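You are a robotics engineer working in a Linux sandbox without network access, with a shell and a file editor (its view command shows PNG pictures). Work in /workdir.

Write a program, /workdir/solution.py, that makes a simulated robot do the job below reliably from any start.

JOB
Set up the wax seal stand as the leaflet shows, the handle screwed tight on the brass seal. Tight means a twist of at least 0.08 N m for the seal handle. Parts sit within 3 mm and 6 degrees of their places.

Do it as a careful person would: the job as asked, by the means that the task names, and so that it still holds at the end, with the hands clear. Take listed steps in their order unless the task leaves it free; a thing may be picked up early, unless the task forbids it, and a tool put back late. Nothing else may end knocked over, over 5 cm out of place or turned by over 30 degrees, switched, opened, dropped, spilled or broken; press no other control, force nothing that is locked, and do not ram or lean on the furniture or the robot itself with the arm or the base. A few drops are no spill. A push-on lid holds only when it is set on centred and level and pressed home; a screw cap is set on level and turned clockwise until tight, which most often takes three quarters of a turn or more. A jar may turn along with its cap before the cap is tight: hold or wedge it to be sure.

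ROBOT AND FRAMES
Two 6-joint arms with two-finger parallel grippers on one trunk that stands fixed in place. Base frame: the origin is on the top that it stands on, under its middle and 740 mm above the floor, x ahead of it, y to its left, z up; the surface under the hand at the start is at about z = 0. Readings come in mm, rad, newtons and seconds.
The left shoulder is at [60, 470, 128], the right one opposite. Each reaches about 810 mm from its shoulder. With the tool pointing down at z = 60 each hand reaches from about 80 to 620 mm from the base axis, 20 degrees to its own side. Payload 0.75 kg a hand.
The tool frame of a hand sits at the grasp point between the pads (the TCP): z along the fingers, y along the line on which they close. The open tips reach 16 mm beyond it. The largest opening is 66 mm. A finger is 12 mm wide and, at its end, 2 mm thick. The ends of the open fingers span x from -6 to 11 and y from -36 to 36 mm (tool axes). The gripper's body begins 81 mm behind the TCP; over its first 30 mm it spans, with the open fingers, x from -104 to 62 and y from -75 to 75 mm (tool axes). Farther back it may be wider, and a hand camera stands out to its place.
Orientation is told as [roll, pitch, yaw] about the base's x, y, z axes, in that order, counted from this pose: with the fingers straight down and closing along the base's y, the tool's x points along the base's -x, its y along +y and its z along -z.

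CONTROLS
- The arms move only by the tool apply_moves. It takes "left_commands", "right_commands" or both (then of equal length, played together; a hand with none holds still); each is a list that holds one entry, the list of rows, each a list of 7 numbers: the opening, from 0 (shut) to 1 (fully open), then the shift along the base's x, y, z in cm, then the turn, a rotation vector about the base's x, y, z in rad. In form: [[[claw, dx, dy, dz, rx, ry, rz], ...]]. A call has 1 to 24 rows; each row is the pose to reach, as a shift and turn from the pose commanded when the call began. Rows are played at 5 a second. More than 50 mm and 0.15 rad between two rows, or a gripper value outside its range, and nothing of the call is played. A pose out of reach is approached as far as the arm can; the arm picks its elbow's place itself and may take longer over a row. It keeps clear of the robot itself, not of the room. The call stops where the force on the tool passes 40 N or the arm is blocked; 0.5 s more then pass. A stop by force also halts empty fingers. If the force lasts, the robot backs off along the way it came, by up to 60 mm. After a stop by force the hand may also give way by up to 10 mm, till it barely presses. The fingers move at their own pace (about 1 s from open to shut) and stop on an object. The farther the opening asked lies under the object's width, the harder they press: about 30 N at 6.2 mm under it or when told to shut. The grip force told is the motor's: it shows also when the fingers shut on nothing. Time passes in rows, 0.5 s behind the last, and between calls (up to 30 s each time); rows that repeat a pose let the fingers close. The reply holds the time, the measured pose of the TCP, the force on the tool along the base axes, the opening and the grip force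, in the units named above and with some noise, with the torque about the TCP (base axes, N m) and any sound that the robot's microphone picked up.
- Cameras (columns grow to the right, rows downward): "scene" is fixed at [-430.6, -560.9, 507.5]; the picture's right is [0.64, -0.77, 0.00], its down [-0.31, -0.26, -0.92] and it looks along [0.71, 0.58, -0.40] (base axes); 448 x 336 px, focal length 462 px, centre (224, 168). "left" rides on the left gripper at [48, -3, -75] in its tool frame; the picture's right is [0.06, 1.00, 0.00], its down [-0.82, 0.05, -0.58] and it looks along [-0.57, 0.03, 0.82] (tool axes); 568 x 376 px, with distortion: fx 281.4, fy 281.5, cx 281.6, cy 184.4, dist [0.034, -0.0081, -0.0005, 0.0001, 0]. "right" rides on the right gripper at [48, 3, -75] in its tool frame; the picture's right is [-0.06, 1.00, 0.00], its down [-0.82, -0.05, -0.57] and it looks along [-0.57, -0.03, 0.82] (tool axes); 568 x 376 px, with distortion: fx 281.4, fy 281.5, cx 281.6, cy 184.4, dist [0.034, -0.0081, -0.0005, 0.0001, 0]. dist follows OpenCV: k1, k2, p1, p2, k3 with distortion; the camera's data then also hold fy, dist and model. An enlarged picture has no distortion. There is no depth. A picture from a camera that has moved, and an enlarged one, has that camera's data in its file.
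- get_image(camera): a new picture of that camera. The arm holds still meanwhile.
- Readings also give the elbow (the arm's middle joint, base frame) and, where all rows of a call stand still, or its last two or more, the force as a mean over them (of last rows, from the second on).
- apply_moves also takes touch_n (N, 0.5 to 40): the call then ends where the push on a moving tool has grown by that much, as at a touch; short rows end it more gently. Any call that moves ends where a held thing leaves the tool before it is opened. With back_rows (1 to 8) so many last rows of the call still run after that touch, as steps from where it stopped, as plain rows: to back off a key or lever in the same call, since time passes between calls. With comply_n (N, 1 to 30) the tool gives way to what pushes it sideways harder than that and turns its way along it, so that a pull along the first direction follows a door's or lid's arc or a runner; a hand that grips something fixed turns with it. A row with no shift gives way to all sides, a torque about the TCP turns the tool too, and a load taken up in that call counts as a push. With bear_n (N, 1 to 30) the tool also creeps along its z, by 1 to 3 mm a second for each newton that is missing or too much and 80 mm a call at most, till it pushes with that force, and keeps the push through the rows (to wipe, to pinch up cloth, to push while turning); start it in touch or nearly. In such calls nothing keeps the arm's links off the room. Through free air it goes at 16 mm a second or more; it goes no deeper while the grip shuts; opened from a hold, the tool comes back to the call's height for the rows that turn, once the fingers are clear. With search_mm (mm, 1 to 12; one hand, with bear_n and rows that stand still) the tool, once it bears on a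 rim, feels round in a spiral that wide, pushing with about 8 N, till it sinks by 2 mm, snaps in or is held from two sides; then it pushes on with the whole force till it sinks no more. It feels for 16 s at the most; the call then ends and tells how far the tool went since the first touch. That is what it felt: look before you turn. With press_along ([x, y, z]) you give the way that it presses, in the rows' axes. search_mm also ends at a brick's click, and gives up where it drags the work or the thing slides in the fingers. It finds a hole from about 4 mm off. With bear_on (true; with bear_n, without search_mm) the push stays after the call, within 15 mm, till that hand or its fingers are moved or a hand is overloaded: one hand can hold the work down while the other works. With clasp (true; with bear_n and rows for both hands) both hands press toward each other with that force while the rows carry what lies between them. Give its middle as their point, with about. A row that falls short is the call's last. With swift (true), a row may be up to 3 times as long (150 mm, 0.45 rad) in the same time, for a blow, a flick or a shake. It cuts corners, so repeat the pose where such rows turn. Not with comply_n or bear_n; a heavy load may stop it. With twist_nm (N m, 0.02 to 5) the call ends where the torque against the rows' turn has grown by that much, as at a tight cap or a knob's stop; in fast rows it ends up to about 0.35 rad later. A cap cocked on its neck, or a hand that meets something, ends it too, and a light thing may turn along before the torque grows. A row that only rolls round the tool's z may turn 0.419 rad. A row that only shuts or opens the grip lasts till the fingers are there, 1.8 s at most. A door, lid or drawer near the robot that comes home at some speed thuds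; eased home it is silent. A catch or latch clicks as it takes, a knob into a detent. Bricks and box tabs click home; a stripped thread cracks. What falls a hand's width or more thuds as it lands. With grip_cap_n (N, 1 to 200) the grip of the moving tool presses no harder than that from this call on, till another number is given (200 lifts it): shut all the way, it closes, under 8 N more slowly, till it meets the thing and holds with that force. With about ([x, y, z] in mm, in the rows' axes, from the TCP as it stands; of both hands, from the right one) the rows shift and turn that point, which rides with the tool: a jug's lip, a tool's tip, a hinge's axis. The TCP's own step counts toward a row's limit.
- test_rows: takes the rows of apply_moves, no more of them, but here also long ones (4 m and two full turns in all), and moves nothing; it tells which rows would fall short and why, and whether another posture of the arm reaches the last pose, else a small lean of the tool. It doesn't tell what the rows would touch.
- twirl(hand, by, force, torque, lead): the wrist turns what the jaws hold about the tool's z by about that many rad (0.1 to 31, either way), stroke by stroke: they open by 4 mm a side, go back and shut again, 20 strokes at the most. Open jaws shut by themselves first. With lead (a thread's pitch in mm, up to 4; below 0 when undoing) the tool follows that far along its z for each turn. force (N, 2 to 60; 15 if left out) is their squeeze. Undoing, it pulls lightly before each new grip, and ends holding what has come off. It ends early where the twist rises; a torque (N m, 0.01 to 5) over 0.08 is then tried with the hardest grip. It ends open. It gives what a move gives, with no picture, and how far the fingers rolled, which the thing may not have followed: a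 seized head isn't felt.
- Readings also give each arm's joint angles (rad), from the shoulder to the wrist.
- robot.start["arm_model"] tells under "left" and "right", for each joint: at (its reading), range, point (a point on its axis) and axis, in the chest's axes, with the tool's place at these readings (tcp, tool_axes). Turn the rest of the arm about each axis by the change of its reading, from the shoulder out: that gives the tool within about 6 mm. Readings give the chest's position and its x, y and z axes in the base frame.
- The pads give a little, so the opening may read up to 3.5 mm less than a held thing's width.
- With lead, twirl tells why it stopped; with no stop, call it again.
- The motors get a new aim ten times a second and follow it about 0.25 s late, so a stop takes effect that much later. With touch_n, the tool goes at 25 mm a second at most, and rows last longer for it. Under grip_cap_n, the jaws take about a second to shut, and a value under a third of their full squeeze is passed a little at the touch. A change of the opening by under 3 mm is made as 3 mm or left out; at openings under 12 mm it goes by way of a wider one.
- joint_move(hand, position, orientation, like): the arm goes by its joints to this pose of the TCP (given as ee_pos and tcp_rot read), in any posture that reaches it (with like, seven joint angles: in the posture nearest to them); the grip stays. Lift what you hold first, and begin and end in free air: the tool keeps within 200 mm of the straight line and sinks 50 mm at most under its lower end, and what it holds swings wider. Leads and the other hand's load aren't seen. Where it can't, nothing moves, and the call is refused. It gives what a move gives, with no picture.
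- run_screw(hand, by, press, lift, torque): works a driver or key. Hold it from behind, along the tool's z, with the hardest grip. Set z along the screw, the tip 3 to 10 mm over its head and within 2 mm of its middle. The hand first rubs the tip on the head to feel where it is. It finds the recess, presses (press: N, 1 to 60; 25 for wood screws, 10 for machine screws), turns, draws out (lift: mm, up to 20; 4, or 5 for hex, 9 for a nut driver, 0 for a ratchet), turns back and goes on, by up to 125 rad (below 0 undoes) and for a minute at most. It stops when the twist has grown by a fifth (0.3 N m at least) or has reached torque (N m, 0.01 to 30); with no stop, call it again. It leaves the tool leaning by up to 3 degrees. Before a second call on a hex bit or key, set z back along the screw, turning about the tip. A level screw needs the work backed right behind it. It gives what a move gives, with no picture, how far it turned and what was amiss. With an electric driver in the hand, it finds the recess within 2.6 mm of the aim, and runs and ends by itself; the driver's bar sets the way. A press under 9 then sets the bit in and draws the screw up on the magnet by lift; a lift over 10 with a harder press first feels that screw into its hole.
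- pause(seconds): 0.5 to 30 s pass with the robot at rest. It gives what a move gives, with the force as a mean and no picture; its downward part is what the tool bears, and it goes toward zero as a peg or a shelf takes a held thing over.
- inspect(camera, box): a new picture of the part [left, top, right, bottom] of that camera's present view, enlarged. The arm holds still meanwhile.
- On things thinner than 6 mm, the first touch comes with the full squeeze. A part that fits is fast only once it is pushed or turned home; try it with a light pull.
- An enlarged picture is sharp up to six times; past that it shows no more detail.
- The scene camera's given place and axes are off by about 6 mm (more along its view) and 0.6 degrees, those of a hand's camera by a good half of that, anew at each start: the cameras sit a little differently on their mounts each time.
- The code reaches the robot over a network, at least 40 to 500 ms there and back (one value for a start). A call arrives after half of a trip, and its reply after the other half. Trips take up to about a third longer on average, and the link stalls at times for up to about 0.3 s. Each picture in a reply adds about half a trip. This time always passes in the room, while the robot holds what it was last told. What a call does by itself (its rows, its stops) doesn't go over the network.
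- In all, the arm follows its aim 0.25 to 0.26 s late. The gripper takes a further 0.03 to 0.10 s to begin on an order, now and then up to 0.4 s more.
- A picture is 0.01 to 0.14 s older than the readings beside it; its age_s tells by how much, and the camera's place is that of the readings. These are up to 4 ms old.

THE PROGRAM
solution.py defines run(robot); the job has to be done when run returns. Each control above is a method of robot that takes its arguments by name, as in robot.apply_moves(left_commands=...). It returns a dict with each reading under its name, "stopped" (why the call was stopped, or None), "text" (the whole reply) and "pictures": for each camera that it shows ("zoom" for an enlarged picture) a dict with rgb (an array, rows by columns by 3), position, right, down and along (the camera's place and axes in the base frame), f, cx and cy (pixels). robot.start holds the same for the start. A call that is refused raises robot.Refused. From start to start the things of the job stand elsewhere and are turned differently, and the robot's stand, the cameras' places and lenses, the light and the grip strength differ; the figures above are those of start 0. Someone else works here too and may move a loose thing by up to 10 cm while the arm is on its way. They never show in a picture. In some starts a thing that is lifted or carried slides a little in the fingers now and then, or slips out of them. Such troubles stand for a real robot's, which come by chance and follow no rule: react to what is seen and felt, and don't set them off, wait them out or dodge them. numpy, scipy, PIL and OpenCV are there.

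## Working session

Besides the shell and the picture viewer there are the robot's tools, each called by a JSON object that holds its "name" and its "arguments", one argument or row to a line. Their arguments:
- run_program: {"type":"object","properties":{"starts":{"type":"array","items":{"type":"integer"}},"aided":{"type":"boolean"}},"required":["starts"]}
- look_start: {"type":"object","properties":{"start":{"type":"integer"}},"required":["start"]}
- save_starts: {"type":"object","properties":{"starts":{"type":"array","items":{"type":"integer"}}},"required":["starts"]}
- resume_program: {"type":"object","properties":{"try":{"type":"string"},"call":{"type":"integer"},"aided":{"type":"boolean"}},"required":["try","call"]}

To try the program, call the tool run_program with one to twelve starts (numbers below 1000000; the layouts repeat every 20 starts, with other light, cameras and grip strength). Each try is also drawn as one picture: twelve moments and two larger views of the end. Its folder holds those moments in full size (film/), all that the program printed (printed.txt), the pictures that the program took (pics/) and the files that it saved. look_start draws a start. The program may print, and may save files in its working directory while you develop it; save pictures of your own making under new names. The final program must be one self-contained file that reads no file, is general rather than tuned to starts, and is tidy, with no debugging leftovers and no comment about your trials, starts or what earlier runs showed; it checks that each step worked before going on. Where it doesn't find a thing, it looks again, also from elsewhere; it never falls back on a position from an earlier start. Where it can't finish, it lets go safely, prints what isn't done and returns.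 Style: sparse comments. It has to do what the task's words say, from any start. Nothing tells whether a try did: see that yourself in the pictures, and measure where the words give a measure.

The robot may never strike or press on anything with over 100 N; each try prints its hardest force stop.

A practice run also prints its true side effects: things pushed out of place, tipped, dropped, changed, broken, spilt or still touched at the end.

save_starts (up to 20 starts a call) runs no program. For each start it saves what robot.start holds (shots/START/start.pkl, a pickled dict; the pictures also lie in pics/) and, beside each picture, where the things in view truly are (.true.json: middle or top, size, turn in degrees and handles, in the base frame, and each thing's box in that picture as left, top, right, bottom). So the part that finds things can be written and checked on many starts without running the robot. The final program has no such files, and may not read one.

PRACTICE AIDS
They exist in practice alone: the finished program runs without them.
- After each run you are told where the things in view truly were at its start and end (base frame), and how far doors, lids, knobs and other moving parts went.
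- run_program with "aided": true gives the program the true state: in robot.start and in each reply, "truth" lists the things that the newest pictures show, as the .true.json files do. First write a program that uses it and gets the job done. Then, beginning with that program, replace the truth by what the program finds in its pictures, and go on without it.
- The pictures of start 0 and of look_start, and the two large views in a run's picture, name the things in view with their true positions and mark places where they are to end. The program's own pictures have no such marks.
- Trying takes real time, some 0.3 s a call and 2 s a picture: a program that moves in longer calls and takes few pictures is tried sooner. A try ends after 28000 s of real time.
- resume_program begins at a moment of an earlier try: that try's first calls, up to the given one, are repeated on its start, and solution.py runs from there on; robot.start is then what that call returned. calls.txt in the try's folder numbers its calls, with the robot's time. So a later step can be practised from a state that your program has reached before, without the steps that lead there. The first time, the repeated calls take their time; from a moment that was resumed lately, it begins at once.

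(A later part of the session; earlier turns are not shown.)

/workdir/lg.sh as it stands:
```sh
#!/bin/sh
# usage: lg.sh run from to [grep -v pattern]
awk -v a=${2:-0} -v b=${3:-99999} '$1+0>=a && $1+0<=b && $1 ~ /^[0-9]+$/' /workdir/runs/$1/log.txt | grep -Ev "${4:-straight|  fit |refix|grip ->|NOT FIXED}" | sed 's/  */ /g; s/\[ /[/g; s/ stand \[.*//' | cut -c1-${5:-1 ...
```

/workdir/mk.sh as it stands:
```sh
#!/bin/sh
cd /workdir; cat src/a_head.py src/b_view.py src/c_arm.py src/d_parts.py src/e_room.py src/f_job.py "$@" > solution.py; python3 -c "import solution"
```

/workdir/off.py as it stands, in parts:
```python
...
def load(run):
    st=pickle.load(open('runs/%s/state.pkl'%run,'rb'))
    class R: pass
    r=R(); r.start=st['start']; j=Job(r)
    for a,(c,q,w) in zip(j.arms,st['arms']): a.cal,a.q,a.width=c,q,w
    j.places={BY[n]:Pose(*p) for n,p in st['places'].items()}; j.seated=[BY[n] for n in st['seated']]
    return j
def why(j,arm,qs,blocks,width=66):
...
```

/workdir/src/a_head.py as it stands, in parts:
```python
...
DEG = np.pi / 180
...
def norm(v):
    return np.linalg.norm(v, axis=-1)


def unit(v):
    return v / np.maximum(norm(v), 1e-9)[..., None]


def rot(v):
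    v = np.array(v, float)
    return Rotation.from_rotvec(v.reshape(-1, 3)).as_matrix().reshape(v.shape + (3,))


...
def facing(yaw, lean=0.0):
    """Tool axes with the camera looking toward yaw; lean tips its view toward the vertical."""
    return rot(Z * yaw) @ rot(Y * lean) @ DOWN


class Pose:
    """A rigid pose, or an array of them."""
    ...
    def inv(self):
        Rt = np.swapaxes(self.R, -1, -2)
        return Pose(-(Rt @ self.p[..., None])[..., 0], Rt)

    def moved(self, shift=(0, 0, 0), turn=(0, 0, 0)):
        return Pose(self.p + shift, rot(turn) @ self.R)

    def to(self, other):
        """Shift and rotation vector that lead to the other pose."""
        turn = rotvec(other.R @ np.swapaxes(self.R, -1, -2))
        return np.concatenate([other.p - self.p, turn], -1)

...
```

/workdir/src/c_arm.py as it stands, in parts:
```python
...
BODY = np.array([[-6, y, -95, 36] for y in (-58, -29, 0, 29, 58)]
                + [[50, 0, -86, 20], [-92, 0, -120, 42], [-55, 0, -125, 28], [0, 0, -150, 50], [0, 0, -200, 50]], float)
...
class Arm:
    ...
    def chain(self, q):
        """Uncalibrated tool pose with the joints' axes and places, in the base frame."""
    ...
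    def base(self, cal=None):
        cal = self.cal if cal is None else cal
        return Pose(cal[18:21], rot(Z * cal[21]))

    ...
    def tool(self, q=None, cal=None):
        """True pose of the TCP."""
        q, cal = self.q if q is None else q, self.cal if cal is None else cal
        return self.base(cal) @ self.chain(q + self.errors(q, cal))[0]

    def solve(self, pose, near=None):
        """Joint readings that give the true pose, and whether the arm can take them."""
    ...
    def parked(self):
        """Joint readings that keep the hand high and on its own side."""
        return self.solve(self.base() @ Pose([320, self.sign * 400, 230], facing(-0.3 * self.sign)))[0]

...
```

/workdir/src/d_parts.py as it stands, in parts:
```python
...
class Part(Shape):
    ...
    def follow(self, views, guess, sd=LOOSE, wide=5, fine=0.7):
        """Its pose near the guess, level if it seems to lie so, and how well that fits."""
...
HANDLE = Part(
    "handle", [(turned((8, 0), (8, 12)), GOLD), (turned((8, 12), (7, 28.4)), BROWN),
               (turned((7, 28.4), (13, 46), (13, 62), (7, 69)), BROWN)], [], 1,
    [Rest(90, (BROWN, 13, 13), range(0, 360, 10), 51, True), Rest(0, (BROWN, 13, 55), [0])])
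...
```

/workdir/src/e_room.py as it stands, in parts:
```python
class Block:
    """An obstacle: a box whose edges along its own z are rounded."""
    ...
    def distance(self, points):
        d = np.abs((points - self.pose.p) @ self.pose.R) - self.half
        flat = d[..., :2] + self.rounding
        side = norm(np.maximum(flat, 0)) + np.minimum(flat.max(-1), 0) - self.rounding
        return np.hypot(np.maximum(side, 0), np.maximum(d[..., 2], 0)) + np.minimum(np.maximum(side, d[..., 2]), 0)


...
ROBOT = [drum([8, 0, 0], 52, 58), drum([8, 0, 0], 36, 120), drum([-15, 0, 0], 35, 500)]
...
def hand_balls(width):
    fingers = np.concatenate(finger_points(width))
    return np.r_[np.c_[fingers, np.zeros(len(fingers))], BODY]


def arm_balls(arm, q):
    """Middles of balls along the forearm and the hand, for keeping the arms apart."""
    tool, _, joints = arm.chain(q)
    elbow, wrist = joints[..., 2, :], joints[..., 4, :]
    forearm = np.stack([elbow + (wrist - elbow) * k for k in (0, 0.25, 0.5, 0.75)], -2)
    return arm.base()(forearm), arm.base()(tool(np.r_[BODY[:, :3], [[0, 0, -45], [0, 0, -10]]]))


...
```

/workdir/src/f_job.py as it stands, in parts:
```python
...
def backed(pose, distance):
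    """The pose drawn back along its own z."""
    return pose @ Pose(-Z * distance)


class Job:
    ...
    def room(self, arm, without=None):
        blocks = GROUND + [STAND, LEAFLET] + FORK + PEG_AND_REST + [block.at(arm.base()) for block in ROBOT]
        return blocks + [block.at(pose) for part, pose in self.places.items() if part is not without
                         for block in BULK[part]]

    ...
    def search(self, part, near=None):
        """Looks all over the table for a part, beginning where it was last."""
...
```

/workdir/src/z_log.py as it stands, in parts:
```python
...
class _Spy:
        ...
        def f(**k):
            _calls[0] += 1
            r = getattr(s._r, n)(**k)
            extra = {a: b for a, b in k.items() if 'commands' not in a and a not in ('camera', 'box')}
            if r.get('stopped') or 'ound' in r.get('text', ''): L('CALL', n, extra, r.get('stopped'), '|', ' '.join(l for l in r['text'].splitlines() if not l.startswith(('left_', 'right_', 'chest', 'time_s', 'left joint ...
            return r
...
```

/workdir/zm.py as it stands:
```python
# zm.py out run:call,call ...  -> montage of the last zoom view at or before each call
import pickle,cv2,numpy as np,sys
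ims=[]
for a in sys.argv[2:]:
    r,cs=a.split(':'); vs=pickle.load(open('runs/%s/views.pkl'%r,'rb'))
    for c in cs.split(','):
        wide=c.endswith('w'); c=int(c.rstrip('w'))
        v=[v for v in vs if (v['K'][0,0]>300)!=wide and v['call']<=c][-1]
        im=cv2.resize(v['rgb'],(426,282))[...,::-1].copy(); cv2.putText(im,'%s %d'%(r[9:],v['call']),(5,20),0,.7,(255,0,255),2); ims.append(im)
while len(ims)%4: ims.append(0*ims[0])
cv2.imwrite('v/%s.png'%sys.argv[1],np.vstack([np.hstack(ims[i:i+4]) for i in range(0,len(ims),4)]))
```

View /workdir/runs/033_start127/film.png

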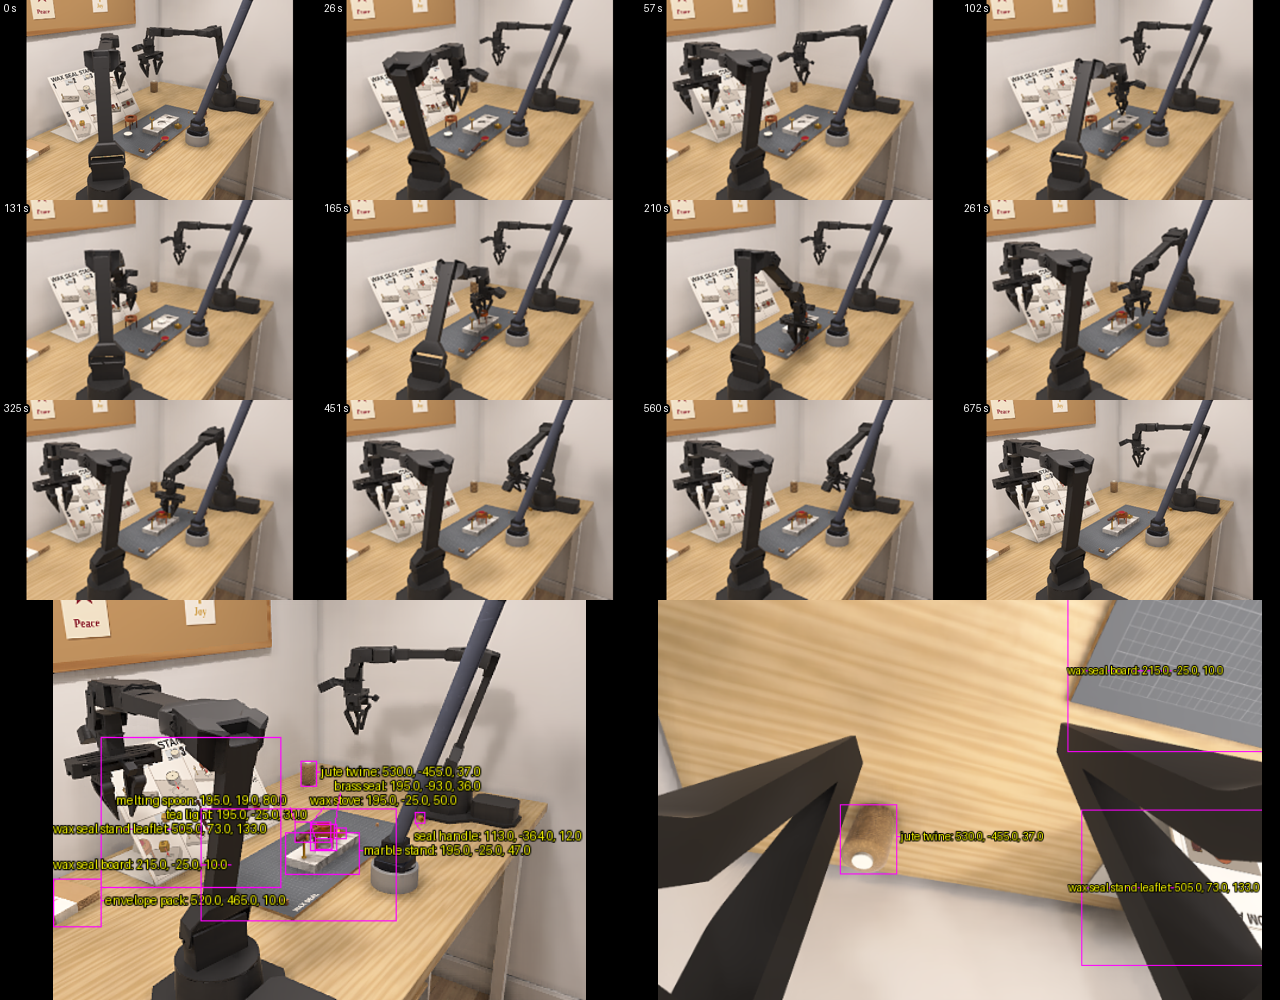

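```bash
cd /workdir && ./lg.sh 033_start127 218 275 'refix|NOT FIXED' 200; python3 zm.py a 033_start127:225w,226,267w,268; cat off.py
```

```text
 218 fit seal moved [-0.62 -0.53 -0.61 0.06 -0.04 -0.08] 0.90
 218 in_place -> True seal miss [-0.62 -0.53 -0.61 0.06 -0.04 -0.08]
 218 move handle
 218 reach_for handle
 218 plan -> handle right grasp [-113.46 -235.06 22.64] [-156.9 -31.9 -62.1] lean 43 goal [-40. -160. 8.] [0. 0. 0.] False
 219 grip -> 66.0 65.9
 226 follow handle 3 [-58.47 -211.33 15.87] [109.5 23.1 -118.5] moved [-0.37 0.34 0.11 0.55 -0.17 0.56] 0.72
 226 measure -> handle [-58.47 -211.33 15.87] [109.5 23.1 -118.5] tilt 86 0.72
 226 take right handle 
 227 grip -> 35 34.9
 228 straight -> err [-1.12 0.01 0.56] F [-3.8 1.6 5.6] 
 229 straight -> err [-8.7 -2.9 9.28] F [-3.5 1.6 6. ] 
 230 straight -> err [-11.17 -4.27 12.24] F [-4.1 1.5 6. ] 
 231 straight -> err [-12.86 -5.2 14.12] F [-3.7 0.9 5.3] 
 232 straight -> err [-12.66 -5.3 14.02] F [-2.1 1.1 4.6] 
 233 straight -> err [-12.56 -5.4 13.92] F [-2.1 0.1 3.5] 
 234 straight -> err [-12.56 -5.4 13.92] F [-2.6 0.5 4.3] 
 235 straight -> err [-12.56 -5.7 14.02] F [-2.7 1. 3.7] 
 236 grip -> 0 22.7
 237 CALL apply_moves {} stopped in row 3 (right hand): the held thing left the tool; the commanded pose is now the measured one | stopped in row 3 (right hand): the held thing left the tool; the comm
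 237 straight -> err [1.64 -1.36 -5.44] F [0.7 -1.2 1.1] stopped in row 3 (right hand): the held thing left the tool; the commanded pose is now the measured one
 237 take TROUBLE a move was stopped: stopped in row 3 (right hand): the held thing left the tool; the commanded pose is now the measured one
 237 move TROUBLE a move was stopped: stopped in row 3 (right hand): the held thing left the tool; the commanded pose is now the measured one
 237 empty_hands 
 238 grip -> 0 0.0
 239 straight -> err [0.07 -0.79 -1.1 ] F [1.6 0.6 -9.9] 
 240 grip -> 66.0 65.9
 240 review 
 246 fit spoon moved [-0.18 0.49 0.73 0.06 -0.66 -0.17] 0.81
 246 roll 0.1 0.82
 246 in_place -> True spoon miss [-0.21 0.47 0.68 0.26 -1.41 -0.08]
 251 fit seal moved [-0.28 -0.47 -0.35 -0.02 0.12 -0.14] 0.83
 251 in_place -> True seal miss [-0.28 -0.47 -0.35 -0.02 0.12 -0.14]
 251 search handle 
 261 find -> handle [-110.79 -319.44 7.97] [26.6 85. -28. ] 0.73
 261 move handle
 261 reach_for handle
 263 notice -> True
 268 follow handle 3 [-110.84 -319.66 7.82] [24.8 81.4 -26.9] moved [-0.05 0.57 1.44 1.13 1.38 -0.26] 0.76
 268 measure -> handle [-110.84 -319.66 7.82] [24.8 81.4 -26.9] tilt 84 0.76
 274 follow handle 3 [-110.91 -319.72 8.03] [24.7 81.8 -27.1] moved [-0.07 -0.06 0.21 -0.11 0.48 -0.04] 0.75
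 274 measure -> handle [-110.91 -319.72 8.03] [24.7 81.8 -27.1] tilt 84 0.75
import sys,pickle,time,numpy as np
exec(''.join(open('src/%s.py'%n).read() for n in 'a_head b_view c_arm d_parts e_room f_job'.split()))
np.set_printoptions(suppress=True,linewidth=200,precision=2)
BY={p.name:p for p in PARTS}
def load(run):
    st=pickle.load(open('runs/%s/state.pkl'%run,'rb'))
    class R: pass
    r=R(); r.start=st['start']; j=Job(r)
    for a,(c,q,w) in zip(j.arms,st['arms']): a.cal,a.q,a.width=c,q,w
    j.places={BY[n]:Pose(*p) for n,p in st['places'].items()}; j.seated=[BY[n] for n in st['seated']]
    return j
def why(j,arm,qs,blocks,width=66):
    balls=hand_balls(width); out=[]
    for q in qs:
        P=arm.tool(q)(balls[:,:3]); fo,ha=arm_balls(arm,q)
        d=np.array([b.distance(P)-balls[:,3] for b in blocks]); i,k=np.unravel_index(d.argmin(),d.shape)
        d2=np.array([b.distance(fo)-45 for b in blocks]); i2=d2.min(1).argmin()
        o=j.other(arm); th=np.concatenate(arm_balls(o,o.q)); el=arm.chain(q)[2][2]
        print(q,arm.tool(q).p.round(),'hand %.0f blk %s ball %s | fore %.0f %s | elbow %.0f | other %.0f'%(d.min(),blocks[i].pose.p.round(),balls[k],d2.min(),blocks[i2].pose.p.round(),55-arm.sign*(el[1]-arm.points[1,1]),norm(np.r_[fo,ha][:,None]-th).min()-100))
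```

View /workdir/v/a.png

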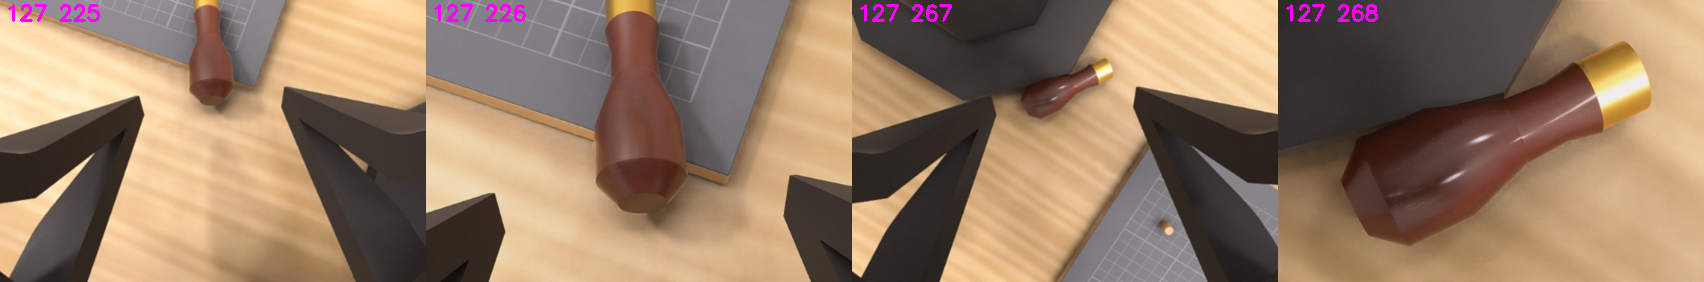

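```bash
cd /workdir && sed -n 226,238p runs/033_start127/calls.txt | cut -c1-400; ls runs/033_start127; cat > t26.py <<'E'
from off import *
j=load('033_start127'); a=j.arms[1]
g=Pose([-113.46,-235.06,22.64],rot(np.array([-156.9,-31.9,-62.1])*DEG))
print(a.limits.T)
for d in (45,22,0):
    q,ok=a.solve(backed(g,d)); print(q,ok, a.base().inv()(a.tool(q).p[None]))
    t,ax,pts=a.chain(q); print(pts.round(0).tolist(), t(BODY[:,:3]).round(0).tolist())
    why(j,a,[q],j.room(a,HANDLE)[2:],34)
E
python3 t26.py
```

```text
226 377.8 s inspect
227 379.7 s apply_moves
228 381.6 s apply_moves
229 382.6 s apply_moves
230 383.7 s apply_moves
231 384.8 s apply_moves
232 385.8 s apply_moves
233 386.8 s apply_moves
234 387.8 s apply_moves
235 388.8 s apply_moves
236 390.2 s apply_moves
237 392.1 s apply_moves
238 393.3 s apply_moves
calls.txt
film
film.png
log.txt
pics
printed.txt
solution.py
state.pkl
views.pkl
[[-3.05 -1.82  0.03 -3.05 -1.83 -3.05]
 [ 3.05  1.22  3.11  3.05  2.2   3.05]]
[ 2.31 -0.17  2.63 -0.81  1.14 -0.83] True [[  54.62 -270.15   55.64]]
[[60.0, -470.0, 80.0], [60.0, -470.0, 128.0], [55.0, -464.0, 434.0], [-29.0, -371.0, 279.0], [-72.0, -324.0, 201.0], [-5.0, -295.0, 126.0]] [[-35.0, -246.0, 118.0], [-22.0, -272.0, 120.0], [-9.0, -297.0, 122.0], [5.0, -323.0, 124.0], [18.0, -349.0, 126.0], [32.0, -274.0, 154.0], [-78.0, -337.0, 81.0], [-58.0, -324.0, 110.0], [-40.0, -310.0, 166.0], [-72.0, -324.0, 202.0]]
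[ 2.31 -0.17  2.63 -0.81  1.14 -0.83] [-142. -247.   55.] hand 17 blk [-137. -447.   -0.] ball [ -6.  58. -95.  36.] | fore 72 [-137. -447.   -0.] | elbow 60 | other 609
[ 2.23 -0.12  2.66 -0.89  1.05 -0.79] True [[  69.12 -264.03   38.86]]
[[60.0, -470.0, 80.0], [60.0, -470.0, 128.0], [45.0, -451.0, 433.0], [-23.0, -362.0, 268.0], [-57.0, -317.0, 185.0], [9.0, -289.0, 109.0]] [[-21.0, -240.0, 101.0], [-8.0, -265.0, 103.0], [6.0, -291.0, 105.0], [19.0, -317.0, 107.0], [32.0, -342.0, 110.0], [46.0, -267.0, 137.0], [-63.0, -331.0, 64.0], [-44.0, -318.0, 93.0], [-26.0, -304.0, 149.0], [-58.0, -317.0, 185.0]]
[ 2.23 -0.12  2.66 -0.89  1.05 -0.79] [-127. -241.   39.] hand 19 blk [-137. -447.   -0.] ball [ -6.  58. -95.  36.] | fore 63 [-137. -447.   -0.] | elbow 74 | other 602
[ 2.15 -0.05  2.69 -0.98  0.96 -0.73] True [[  82.98 -258.18   22.82]]
[[60.0, -470.0, 80.0], [60.0, -470.0, 128.0], [36.0, -433.0, 431.0], [-17.0, -352.0, 256.0], [-44.0, -311.0, 169.0], [23.0, -283.0, 94.0]] [[-8.0, -234.0, 85.0], [6.0, -259.0, 87.0], [19.0, -285.0, 89.0], [33.0, -310.0, 91.0], [46.0, -336.0, 94.0], [59.0, -261.0, 121.0], [-50.0, -324.0, 48.0], [-30.0, -312.0, 77.0], [-12.0, -298.0, 133.0], [-44.0, -311.0, 169.0]]
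[ 2.15 -0.05  2.69 -0.98  0.96 -0.73] [-113. -235.   23.] hand 20 blk [-137. -447.   -0.] ball [ -6.  58. -95.  36.] | fore 56 [-137. -447.   -0.] | elbow 91 | other 595
```

```bash
cd /workdir && cat > src/dev_self.py <<'E'

def run(robot):
    st = pickle.load(open('/workdir/runs/033_start127/state.pkl', 'rb')) if 0 else None
    r = robot.start
    print(r['text'][:600])
    rows = [[0.5, 0.315 * k, 0.135 * k, -0.36 * k, 0, 0, 0] for k in range(1, 5)]
    t = robot.test_rows(right_commands=[rows])
    print({k: v for k, v in t.items() if k not in ('pictures',) and not k.startswith(('left', 'right', 'chest'))})
    t = robot.apply_moves(right_commands=[rows])
    print(t['text'], t['stopped'])
E
./mk.sh src/z_log.py src/dev_self.py
```

```text
(no output)
```

{"name": "resume_program", "arguments": {
  "try": "033_start127",
  "call": 228
}}

```text
start 127: the program ran to its end; ended at 384 s after 2 calls; force stops 0; side effects: none; picture: runs/034_start127/film.png
truly, at the start (base frame, mm): tea light middle [265.0, 135.0, 15.0], turned 14.0 degrees; wax stove middle [310.0, 57.0, 35.0], turned 27.0 degrees; melting spoon middle [106.0, 125.0, 15.0], turned -86.0 degrees; brass seal middle [124.0, -55.0, 21.0], turned 166.0 degrees; seal handle middle [105.0, -250.0, 19.0], turned 7.0 degrees; wax seal stand leaflet middle [505.0, 73.0, 133.0], turned -91.0 degrees; marble stand middle [195.0, -25.0, 47.0], turned -90.0 degrees; wax seal board middle [215.0, -25.0, 10.0], turned -90.0 degrees; jute twine middle [530.0, -455.0, 37.0], turned 90.0 degrees; envelope pack middle [520.0, 465.0, 10.0], turned -83.0 degrees
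truly, at the end (base frame, mm): tea light middle [195.0, -25.0, 30.0], turned -25.0 degrees; wax stove middle [195.0, -25.0, 50.0], turned 0.0 degrees; melting spoon middle [195.0, 19.0, 80.0], turned -90.0 degrees; brass seal middle [195.0, -93.0, 36.0], turned 90.0 degrees; seal handle middle [105.0, -251.0, 19.0], turned -20.0 degrees; marble stand middle [195.0, -25.0, 47.0], turned -90.0 degrees; wax seal board middle [215.0, -25.0, 10.0], turned -90.0 degrees; envelope pack middle [520.0, 465.0, 10.0], turned -83.0 degrees; wax seal stand leaflet middle [505.0, 73.0, 133.0], turned -91.0 degrees
time_s: 381.6
left_ee_pos: [328.5, 402.9, 223.3]
left_tcp_rot: [0.035, -0.016, -0.272]
left_ft_force: [-0.1, 0.3, -0.2]
left_torque: [0.01, 0.0, -0.01]
left_grip_width: 21.6
left_finger_force: 0.0
left_joint angles: [0.271, -0.283, 0.0, 1.885, -0.035, 1.524, -0.002]
left_elbow: [34.8, 476.8, 433.1]
right_ee_pos: [68.3, -264.2, 40.1]
right_tcp_rot: [0.1, 0.761, -2.575]
right_ft_force: [-4.3, 1.3, 6.1]
right_torque: [-0.09, -0.24, -0.2]
right_grip_width: 34.9
right_finger_force: 0.1
right_joint angles: [2.241, -0.122, 0.0, 2.672, -0.894, 1.044, -0.78]
right_elbow: [46.1, -452.0, 433.0]
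right joi
{'stopped': None, 'text': "right hand would fall short: row 3, 4 (row 3: the arm would meet the robot's body; short by 6.0 mm and 0.0 rad; no clear posture reaches the last pose from here; it does with the tool turned by [-0.017, -0.227, -0.122] rad about the base axes)"}
time_s: 383.4
left_ee_pos: [328.5, 402.9, 223.3]
left_tcp_rot: [0.035, -0.016, -0.272]
left_ft_force: [0.2, 0.9, 0.1]
left_torque: [-0.02, 0.0, 0.02]
left_grip_width: 21.6
left_finger_force: 0.0
left_joint angles: [0.271, -0.283, 0.0, 1.885, -0.035, 1.524, -0.002]
left_elbow: [34.8, 476.8, 433.1]
right_ee_pos: [69.2, -263.7, 39.5]
right_tcp_rot: [0.096, 0.759, -2.576]
right_ft_force: [-3.5, 0.1, 6.1]
right_torque: [-0.05, -0.22, -0.21]
right_grip_width: 32.0
right_finger_force: 0.1
right_joint angles: [2.234, -0.122, 0.0, 2.674, -0.899, 1.035, -0.78]
right_elbow: [46.1, -452.0, 433.0]
right hand out of reach, approached as far as the arm can: row 1 (row 1: the arm would meet the robot's body; short by 3.0 mm and 0.0 rad)
right joints allow a turn about the tool's z of: [0.0, -0.349]
chest position: [0.1, 0.2, 128.2]
chest axes: [[1.0, 0.0, 0.0], [0.0, 1.0, 0.0], [0.0, 0.0, 1.0]] None
```

```bash
cd /workdir && cat > src/dev_self.py <<'E'

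def run(robot):
    job = Job(robot); out = []; dice = np.random.default_rng(1)
    for a in job.arms:
        a.cal[:] = 0
        a.follow([a.parked()])
    for a in job.arms:
        n = 0
        while n < (260 if a.side == 'right' else 120):
            r, t = dice.uniform(60, 230), dice.uniform(-0.3, 2.3)
            p = np.array([60 + r * np.cos(t), a.sign * (470 - r * np.sin(t)), dice.uniform(10, 60)])
            if n % 4 == 0:
                r, t = dice.uniform(50, 130), dice.uniform(-1.6, 1.6); p[:2] = 8 + r * np.cos(t), r * np.sin(t)
            R = rot(X * dice.normal(0, .1)) @ facing(dice.uniform(0, 6.3), dice.uniform(-55, 55) * DEG)
            q, ok = a.solve(Pose(p, R))
            q1, ok1 = a.solve(backed(Pose(p, R), 60).moved(Z * 60 + unit((np.array([260, a.sign * 230, 0]) - p) * [1, 1, 0]) * 110), q)
            if not (ok and ok1): continue
            n += 1
            qs = np.r_[np.linspace(a.q, q1, 7)[1:], np.linspace(q1, q, 19)[1:]]
            here = a.chain(a.q)[0]; poses = a.chain(qs)[0]
            rows = [[1.0 if n % 2 else 0.5, *map(float, s[:3] / 10), *map(float, s[3:])] for s in (here.to(poses[k]) for k in range(24))]
            try: text = robot.test_rows(**{a.side + '_commands': [rows]})['text']
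            except robot.Refused as e: text = 'REFUSED %s' % e
            out.append((a.side, qs, rows[0][0], text))
    pickle.dump(out, open('self.pkl', 'wb'))
E
./mk.sh src/z_log.py src/dev_self.py
```

```text
(no output)
```

{"name": "run_program", "arguments": {
  "starts": [127]
}}

```text
start 127: the program ran to its end; ended at 135 s after 382 calls; force stops 0; side effects: none; picture: runs/035_start127/film.png
truly, at the start (base frame, mm): tea light middle [265.0, 135.0, 15.0], turned 14.0 degrees; wax stove middle [310.0, 57.0, 35.0], turned 27.0 degrees; melting spoon middle [106.0, 125.0, 15.0], turned -86.0 degrees; brass seal middle [124.0, -55.0, 21.0], turned 166.0 degrees; seal handle middle [105.0, -250.0, 19.0], turned 7.0 degrees; wax seal stand leaflet middle [505.0, 73.0, 133.0], turned -91.0 degrees; marble stand middle [195.0, -25.0, 47.0], turned -90.0 degrees; wax seal board middle [215.0, -25.0, 10.0], turned -90.0 degrees; jute twine middle [530.0, -455.0, 37.0], turned 90.0 degrees; envelope pack middle [520.0, 465.0, 10.0], turned -83.0 degrees
truly, at the end (base frame, mm): tea light middle [265.0, 135.0, 15.0], turned 14.0 degrees; wax stove middle [310.0, 57.0, 35.0], turned 27.0 degrees; melting spoon middle [106.0, 125.0, 15.0], turned -86.0 degrees; brass seal middle [124.0, -55.0, 21.0], turned 166.0 degrees; seal handle middle [105.0, -250.0, 19.0], turned 7.0 degrees; jute twine middle [530.0, -455.0, 37.0], turned 90.0 degrees; envelope pack middle [520.0, 465.0, 10.0], turned -83.0 degrees; wax seal stand leaflet middle [505.0, 73.0, 133.0], turned -91.0 degrees
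```

```bash
cd /workdir && cat > t27.py <<'E'
from off import *
import re,collections
j=load('033_start127')
for a in j.arms: a.cal[:]=0
D=pickle.load(open('runs/035_start127/self.pkl','rb'))
print(collections.Counter(re.sub(r'[-\d., \[\]]+',' ',t)[:110] for _,_,_,t in D).most_common(8))
B=[];F=[]
for side,qs,op,t in D:
    a=j.arms[side=='right']
    m=re.search(r'\(row (\d+): the arm would meet',t)
    if m:
        k=int(m[1])-1
        if k>6: B.append((a,qs[k],op)); F+= [(a,qs[k-2],op)]
    elif 'short' not in t: F.append((a,qs[-1],op))
pickle.dump(([(a.side,q,o) for a,q,o in B],[(a.side,q,o) for a,q,o in F]),open('v/self.pkl','wb'))
def cl(a,q,op):
    balls=hand_balls(66*op); P=a.tool(q)(balls[:,:3]); fo,_=arm_balls(a,q)
    d=np.array([b.distance(P)-balls[:,3] for b in ROBOT]); i,k=np.unravel_index(d.argmin(),d.shape)
    d2=np.array([b.distance(fo)-45 for b in ROBOT])
    return d.min(),i,k-len(balls)+len(BODY),d2.min(),d2.min(1).argmin()
print(len(B),len(F))
b=np.array([cl(*x) for x in B]); f=np.array([cl(*x) for x in F])
for name,s in (('trunk',lambda x:x[:,1]<3),('base',lambda x:x[:,1]>=3)):
    print(name,'blocked',np.percentile(np.minimum(b[s(b),0],b[s(b),3]),[0,10,50,75,90,100]),s(b).sum(),'free',np.percentile(np.minimum(f[s(f),0],f[s(f),3]),[0,10,50]))
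o=np.argsort(-np.minimum(b[:,0],b[:,3]))[:25]
for k in o: print(B[k][0].side,b[k].round(),B[k][1],B[k][0].tool(B[k][1]).p.round(),B[k][2])
E
python3 t27.py
```

```text
[("right hand would fall short: row (row : the arm would meet the robot's body; short by mm and rad; no clear pos", 145), ('every row is in reach', 131), ("left hand would fall short: row (row : the arm would meet the robot's body; short by mm and rad; no clear post", 63), ('right hand would fall short: row (row : joint at its end ( is at the shoulder); short by mm and rad; no clear ', 22), ('left hand would fall short: row (row : joint at its end ( is at the shoulder); short by mm and rad; another po', 7), ('left hand would fall short: row (row : joint at its end ( is at the shoulder); short by mm and rad; no clear p', 6), ('right hand would fall short: row (row : joint at its end ( is at the shoulder); short by mm and rad; another p', 5), ("right hand would fall short: row (row : the arm would meet the robot's body; short by mm and rad; another post", 1)]
203 334
trunk blocked [-62.36 -49.94 -33.27 -18.04 -11.91  -5.94] 40 free [-62.86 -43.58 -11.6 ]
base blocked [-72.01 -27.29  -4.15  13.52  22.53  36.71] 163 free [-59.46 -13.87  19.06]
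right [ 37.   5. -83. 133.   6.] [ 0.67 -0.01  2.34 -0.22  1.55 -0.18] [ 199. -416.   79.] 0.5
right [ 36.   5. -39. 114.   6.] [ 0.71 -0.16  2.44 -0.32  1.44  2.77] [ 204. -428.   80.] 0.5
left [ 35.   3. -83. 136.   4.] [-0.3   0.04  2.32  0.18  1.61  0.26] [203. 476.  79.] 0.5
right [ 34.   5. -37. 106.   6.] [ 0.34 -0.12  2.47  0.35  1.31  0.57] [ 176. -359.   57.] 0.5
left [ 33.   3. -35. 105.   4.] [ 0.41 -0.07  2.47  0.38  1.32 -2.71] [162. 348.  54.] 0.5
right [ 32.   6. -79. 124.   6.] [ 0.56 -0.15  2.39 -0.12  1.56 -0.07] [ 181. -423.   90.] 1.0
right [ 32.   6.   0. 111.   6.] [ 2.73 -0.1   2.45 -0.45  1.53  2.7 ] [ -17. -341.   89.] 0.5
left [ 31.   3. -83. 135.   4.] [0.78 0.1  2.31 0.18 1.65 0.19] [130. 350.  78.] 0.5
left [ 30.   3. -79. 113.   4.] [ 0.6  -0.18  2.44  0.24  1.39  0.21] [150. 351.  72.] 0.5
right [ 26.   6.   0. 104.   6.] [ 0.08 -0.16  2.48  0.45  1.52  0.48] [ 168. -374.   90.] 0.5
right [ 26.   5. -79. 109.   6.] [-0.22 -0.09  2.46  0.43  1.47 -2.61] [ 202. -417.   78.] 1.0
right [ 24.   5. -65.  99.   6.] [ 0.49  0.07  2.49  0.44  1.28 -2.63] [ 137. -336.   31.] 0.5
right [ 24.   6.   0. 103.   6.] [ 2.28 -0.11  2.48 -0.46  1.47  2.64] [  48. -321.   79.] 1.0
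left [ 24.   4.   0. 107.   4.] [ 1.33 -0.16  2.47 -0.39  1.42 -0.87] [164. 360.  77.] 0.5
right [ 24.   6.   0. 107.   6.] [ 1.11 -0.4   2.51  0.1   1.33  0.74] [ 104. -339.   83.] 0.5
right [23.  6.  4. 76.  6.] [ 0.7  -0.19  2.61 -0.38  0.94 -0.77] [ 224. -411.   21.] 0.5
left [ 23.   3. -13.  80.   4.] [ 1.25 -0.11  2.58 -0.39  1.06 -0.4 ] [168. 352.  21.] 0.5
left [22.  4.  4. 77.  4.] [ 1.9  -0.41  2.65  0.02  0.9   0.9 ] [  3. 311.  40.] 1.0
right [22.  6.  0. 93.  6.] [ 1.46 -0.17  2.53  0.49  1.35  0.55] [ -17. -332.   68.] 0.5
right [ 22.   5. -41. 126.   6.] [1.15 0.02 2.37 0.14 1.57 0.12] [  85. -343.   72.] 0.5
right [ 21.   5. -81. 103.   6.] [ 1.36 -0.31  2.51 -0.1   1.35 -0.22] [ 106. -349.   72.] 0.5
right [ 21.   5. -41. 104.   6.] [ 1.   -0.2   2.49 -0.23  1.34  2.8 ] [ 171. -381.   65.] 0.5
left [ 21.   3. -81. 103.   4.] [ 1.48 -0.29  2.51 -0.16  1.37  2.76] [101. 347.  73.] 0.5
right [ 20.   5. -37. 116.   6.] [ 0.47 -0.03  2.42  0.25  1.41  0.14] [ 161. -363.   57.] 0.5
right [20.  6.  4. 82.  6.] [ 0.23 -0.41  2.63  0.05  0.95 -1.05] [ 222. -423.   46.] 1.0
```

```bash
cd /workdir && cat > t28.py <<'E'
from off import *
j=load('033_start127')
for a in j.arms: a.cal[:]=0
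B,F=pickle.load(open('v/self.pkl','rb'))
pts=np.r_[BODY[:,:3],[[0,0,-45],[0,0,0],[0,45,-45],[0,-45,-45],[0,33,0],[0,-33,0]]]
def seg(P,a,b):
    t=np.clip((P-a)@(b-a)/((b-a)@(b-a)),0,1); return norm(P-a-t[:,None]*(b-a))
def feat(side,q,op):
    a=j.arms[side=='right']; t,_,J=a.chain(q); P=t(pts)
    return np.r_[seg(P,J[1]*[1,1,0],J[1]*[1,1,0]+Z*60),seg(P,J[1],J[2])], norm(t.p[:2]-[8,0])<150
b=[feat(*x) for x in B]; f=[feat(*x) for x in F]
b=np.array([x for x,t in b if not t]); f=np.array([x for x,t in f if not t])
R=f.min(0); n=len(pts)
print(len(b),len(f))
for k in range(n): print(pts[k],'base free min %.0f p3 %.0f expl %d'%(R[k],np.percentile(f[:,k],3),(b[:,k]<R[k]+6).sum()),'| upper %.0f p3 %.0f expl %d'%(R[k+n],np.percentile(f[:,k+n],3),(b[:,k+n]<R[k+n]+6).sum()))
print(np.percentile((b-R).min(1),[0,25,50,75,90,100]), np.percentile((f-R).min(1),[10,25,50,75]))
E
python3 t28.py
```

```text
163 268
[ -6. -58. -95.] base free min 123 p3 135 expl 10 | upper 77 p3 96 expl 9
[ -6. -29. -95.] base free min 139 p3 154 expl 9 | upper 97 p3 116 expl 8
[ -6.   0. -95.] base free min 152 p3 163 expl 18 | upper 115 p3 133 expl 9
[ -6.  29. -95.] base free min 142 p3 159 expl 11 | upper 96 p3 119 expl 3
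[ -6.  58. -95.] base free min 130 p3 142 expl 17 | upper 72 p3 98 expl 2
[ 50.   0. -86.] base free min 98 p3 124 expl 3 | upper 62 p3 97 expl 2
[ -92.    0. -120.] base free min 102 p3 143 expl 4 | upper 61 p3 105 expl 1
[ -55.    0. -125.] base free min 133 p3 158 expl 6 | upper 86 p3 117 expl 1
[   0.    0. -150.] base free min 153 p3 184 expl 1 | upper 119 p3 140 expl 6
[   0.    0. -200.] base free min 167 p3 208 expl 1 | upper 125 p3 150 expl 4
[  0.   0. -45.] base free min 136 p3 144 expl 27 | upper 109 p3 122 expl 12
[0. 0. 0.] base free min 117 p3 130 expl 22 | upper 101 p3 122 expl 4
[  0.  45. -45.] base free min 107 p3 125 expl 10 | upper 79 p3 93 expl 9
[  0. -45. -45.] base free min 112 p3 128 expl 12 | upper 74 p3 95 expl 7
[ 0. 33.  0.] base free min 96 p3 108 expl 13 | upper 86 p3 100 expl 7
[  0. -33.   0.] base free min 95 p3 115 expl 9 | upper 70 p3 106 expl 1
[-18.58  -2.25   7.27  18.35  24.89  33.01] [ 6.89 15.83 27.09 45.15]
```

```bash
cd /workdir && cat > t29.py <<'E'
from off import *
from scipy.optimize import minimize
j=load('033_start127')
for a in j.arms: a.cal[:]=0
B,F=pickle.load(open('v/self.pkl','rb'))
pts=np.array([[0,0,0],[0,0,-45],[0,0,-95],[-6,58,-95],[-6,-58,-95],[0,0,-150]],float)
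def feat(side,q,op):
    a=j.arms[side=='right']; t,_,J=a.chain(q); P=t(pts)-J[1]*[1,1,0]
    return P*[1,-a.sign,1], norm(t.p[:2]-[8,0])<150
b=np.array([x for x,t in (feat(*x) for x in B) if not t]); f=np.array([x for x,t in (feat(*x) for x in F) if not t])
def d(x,P):
    return (Block([x[0],x[1],0],[x[2],x[3],x[4]],min(abs(x[5]),x[2],x[3])).distance(P)-x[[6,7,8,9,9,10]]).min(-1)
def loss(x): return np.logaddexp(0,(d(x,b)+2)/3).sum()+np.logaddexp(0,-(d(x,f)-2)/3).sum()
best=None
for s in range(6):
    x0=np.array([0,0,80,80,80,30,40,50,60,30,50.])+np.random.default_rng(s).normal(0,15,11)
    r=minimize(loss,x0,method='Powell'); 
    print(r.x.round(),round(r.fun),np.percentile(d(r.x,b),[50,90,97,100]).round(),np.percentile(d(r.x,f),[0,3,10]).round())
E
python3 t29.py
```

```text
[-1. 14. 94. 75. 62. 75. 49. 82. 49. 11. 41.] 329 [-5.  4.  9. 22.] [-33. -16.  -4.]
[ -3.   9. 107.  90.  80.  95. -19.  66.  73.  38.  50.] 317 [-5.  4.  9. 27.] [-31. -17.  -5.]
[ -2.  10.  99.  83.  73.  80. -12.  74.  84.  37.  66.] 318 [-5.  4.  8. 25.] [-32. -16.  -4.]
[ -1.   1. 115. 108.  66. 141.  38.  61.  79. -94.  26.] 302 [-5.  4.  7. 28.] [-27. -14.  -4.]
[ -2.   8. 124. 109.  71. 552.  30.  53.  36.  23.  54.] 301 [-6.  4.  8. 32.] [-30. -14.  -3.]
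[   0.   14.  140.  118.   88.  118.   10.   29.   45.  -45. -404.] 289 [-5.  4.  7. 35.] [-30. -13.  -5.]
```

```bash
cd /workdir && cat > t30.py <<'E'
import re,glob,numpy as np
E=[]
for d in sorted(glob.glob('runs/0[23]*')):
    if d[5:8] not in ('027','029','030','031','032','033'): continue
    last=None; pend=None
    for l in open(d+'/log.txt'):
        m=re.match(r' *(\d+) +straight -> err \[(.*?)\] F \[(.*?)\]',l)
        if m:
            last=np.array(m[2].split(),float)
            if np.linalg.norm(last)>6 and 'stopped' not in l: print('   big',d[5:],m[1],last,m[3])
        m=re.match(r' *(\d+) +grip -> 0 (\S+)',l)
        if m and last is not None:
            E.append(np.linalg.norm(last))
            if E[-1]>2.8: print(d[5:],m[1],last,m[2])
            last=None
print(np.percentile(E,[50,90,99]))
E
python3 t30.py | awk '{k=$1 $2; c[k]++; if (c[k]<4) print}' | head -70
```

```text
   big 027_start60 167 [-0.11 -1.7  -5.82] -0.3 -2.1 -9.6
   big 027_start60 508 [ 3.42 -0.95 -5.33] -10.    3.1  -9.4
   big 027_start61 82 [-1.2   1.26 -6.17] -1.  -1.3 -7.8
   big 027_start61 96 [-1.09  1.75 -6.65] -0.8 -0.2 -8.2
   big 027_start61 235 [1.67 1.65 6.06]  -5.  -12.8  -3.2
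   big 027_start62 141 [-0.3  -0.58 -6.34]  4.6 22.3 -1.5
   big 027_start63 248 [-0.12 -1.39 -7.76]  0.2 -0.5 -8.7
   big 027_start63 260 [-0.52 -1.7  -6.27]  -0.9  -1.1 -10.1
   big 027_start64 199 [-0.29 -2.22  5.97] -3.5  8.9 -5.9
   big 027_start64 243 [-0.69 -1.37 -5.9 ]  1.9  3.6 -6.7
   big 027_start64 333 [-1.31 -2.32 -5.98] -0.1 -1.5 -8.7
027_start65 242 [-1.94 -2.28 -0.28] 0.0
   big 027_start65 365 [-0.58 -3.56 -7.58] -2.7 -4.2 -5.6
   big 027_start67 199 [-3.68 -1.25  4.84] -4.3  0.1  6.5
   big 027_start67 200 [-5.46 -2.16  6.92] -3.7  0.7  6.5
   big 027_start67 201 [-5.26 -2.36  6.82] -2.7  0.6  5.6
027_start67 205 [-4.87 -2.56  6.62] 24.3
   big 027_start68 59 [-4.23  2.05 -4.2 ] -0.4  1.4 -8.2
   big 027_start68 82 [-0.71  0.44 -7.55] -1.6 -0.3 -9.2
   big 027_start68 275 [-0.41  0.24 -7.74] 0.6 1.8 5.5
027_start72 49 [-2.06  2.44 -3.19] 36.6
   big 027_start75 124 [-0.97  0.52 -6.81]  0.6  1.1 -9.1
   big 027_start75 134 [-0.06  0.92 -5.99] -0.6  0.9 -9.4
   big 027_start75 149 [-0.46 -0.38 -6.  ] -1.1  1.4 -9.7
027_start75 292 [ 0.33  2.02 -7.8 ] 55.1
   big 027_start77 45 [-2.78  2.75  4.71] 0.6 0.8 4.8
   big 027_start77 51 [-0.35 -0.28 -7.03] -0.6 -1.1 -6.2
   big 027_start77 109 [ 0.93 -0.67 -6.81] -0.2  0.6 -7.4
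   big 027_start79 44 [-1.55 -1.6  -7.44]  0.3  0.3 -8. 
   big 027_start79 62 [-2.11 -0.25 -7.23]  0.5 -0.4 -8.2
   big 027_start79 366 [ 0.7   0.88 -6.  ] 1.7 1.5 5.3
   big 029_start13 135 [ 0.83 -0.55 -7.32] 12.9 15.1 -7.2
   big 029_start13 279 [-0.25 -0.93  7.79] -11.4 -20.3  -4.5
   big 029_start13 281 [ 0.32  0.94 -6.35] -2.  -3.2 -8.9
   big 029_start16 672 [ 0.19  0.19 -7.33] 0.3 2.6 5.5
   big 029_start3 414 [-0.03  0.41 -7.91] 1.4 3.4 7.1
   big 029_start4 292 [ 0.38  4.47 -4.28] -5.1 13.2 -0.9
   big 029_start4 414 [ 0.33  0.12 -6.04] -1.   1.7 -7. 
   big 030_start91 51 [ 0.25  0.77 -8.59]   3.6 -13.5  -6.2
   big 030_start91 202 [ 1.3   5.28 -3.83]  0.7 -2.2  5.4
   big 030_start91 210 [-0.07  2.54 -5.58] -0.4  0.4 -8.4
   big 030_start94 658 [ 0.27 -0.71 -6.2 ] -0.5 -2.8 -9.6
   big 030_start94 672 [-0.7  -3.03 -5.7 ] -0.9 -0.7 -8.4
   big 030_start94 704 [-1.2  -1.42 -7.35]  1.2  2.4 -7.3
   big 031_start101 480 [ 3.96 -1.09 -5.41] -9.1  2.5 -8.7
   big 031_start103 45 [-1.6   1.97 -6.07]  0.  -0.2 -7.7
   big 031_start103 220 [-0.74 -2.29 -7.15] -0.8 -1.1 -8.9
   big 031_start107 219 [-5.45 -1.53  6.3 ] -5.2  2.   7.3
   big 031_start107 220 [-7.14 -2.25  8.08] -4.4  1.   7.2
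   big 031_start107 221 [-7.04 -2.55  8.08] -3.5  1.6  6.8
   big 031_start108 57 [-4.07 -2.22 -5.39]  1.4  0.  -7.3
   big 031_start109 95 [-0.95 -1.96 -7.36] -2.2 -1.9 -8.9
   big 031_start110 36 [-3.12  3.02 -5.05]  1.9 -1.9  6.4
   big 031_start110 82 [-1.96 -0.85 -6.93]  0.7  0.3 -9.2
   big 031_start110 193 [-0.78 -0.63 -6.11] -0.7 -0.2 -8.5
031_start110 289 [ 0.53 -2.52 -2.46] 0.0
   big 031_start111 100 [-0.13 -0.79 -6.74]  0.   0.1 -7.2
   big 031_start111 121 [-2.53 -1.59 -5.91]  2.8  4.7 -5.4
   big 031_start111 127 [-2.24 -2.79 -5.19]  1.6  2.8 -3.7
031_start111 322 [0.95 2.36 1.32] 24.6
   big 032_start106 74 [ 0.16  1.2  -7.25] -0.4  0.  -6.5
   big 032_start110 107 [0.51 2.58 5.94] -0.2 -0.8 -6.1
   big 032_start110 108 [-0.2  -2.17 -7.13]  5.7 22.3 -1.5
   big 032_start110 143 [-0.49 -0.33 -5.99]  1.4  7.  -6.1
   big 032_start113 66 [-0.23  0.81 -6.6 ] -2.6  3.4 -6.8
   big 032_start113 77 [-0.45 -0.   -6.09]  0.9 -1.9 -7.9
   big 032_start113 327 [-0.96 -2.12 -5.54] -3.2 -4.7 -5.9
032_start113 408 [-0.26 -1.2  -7.42] 24.4
   big 032_start114 190 [-0.39 -2.02 -5.64]  1.4  2.7 -7. 
   big 032_start114 226 [-4.54 -1.64 -5.25] -0.6 -2.6 -7.3
```

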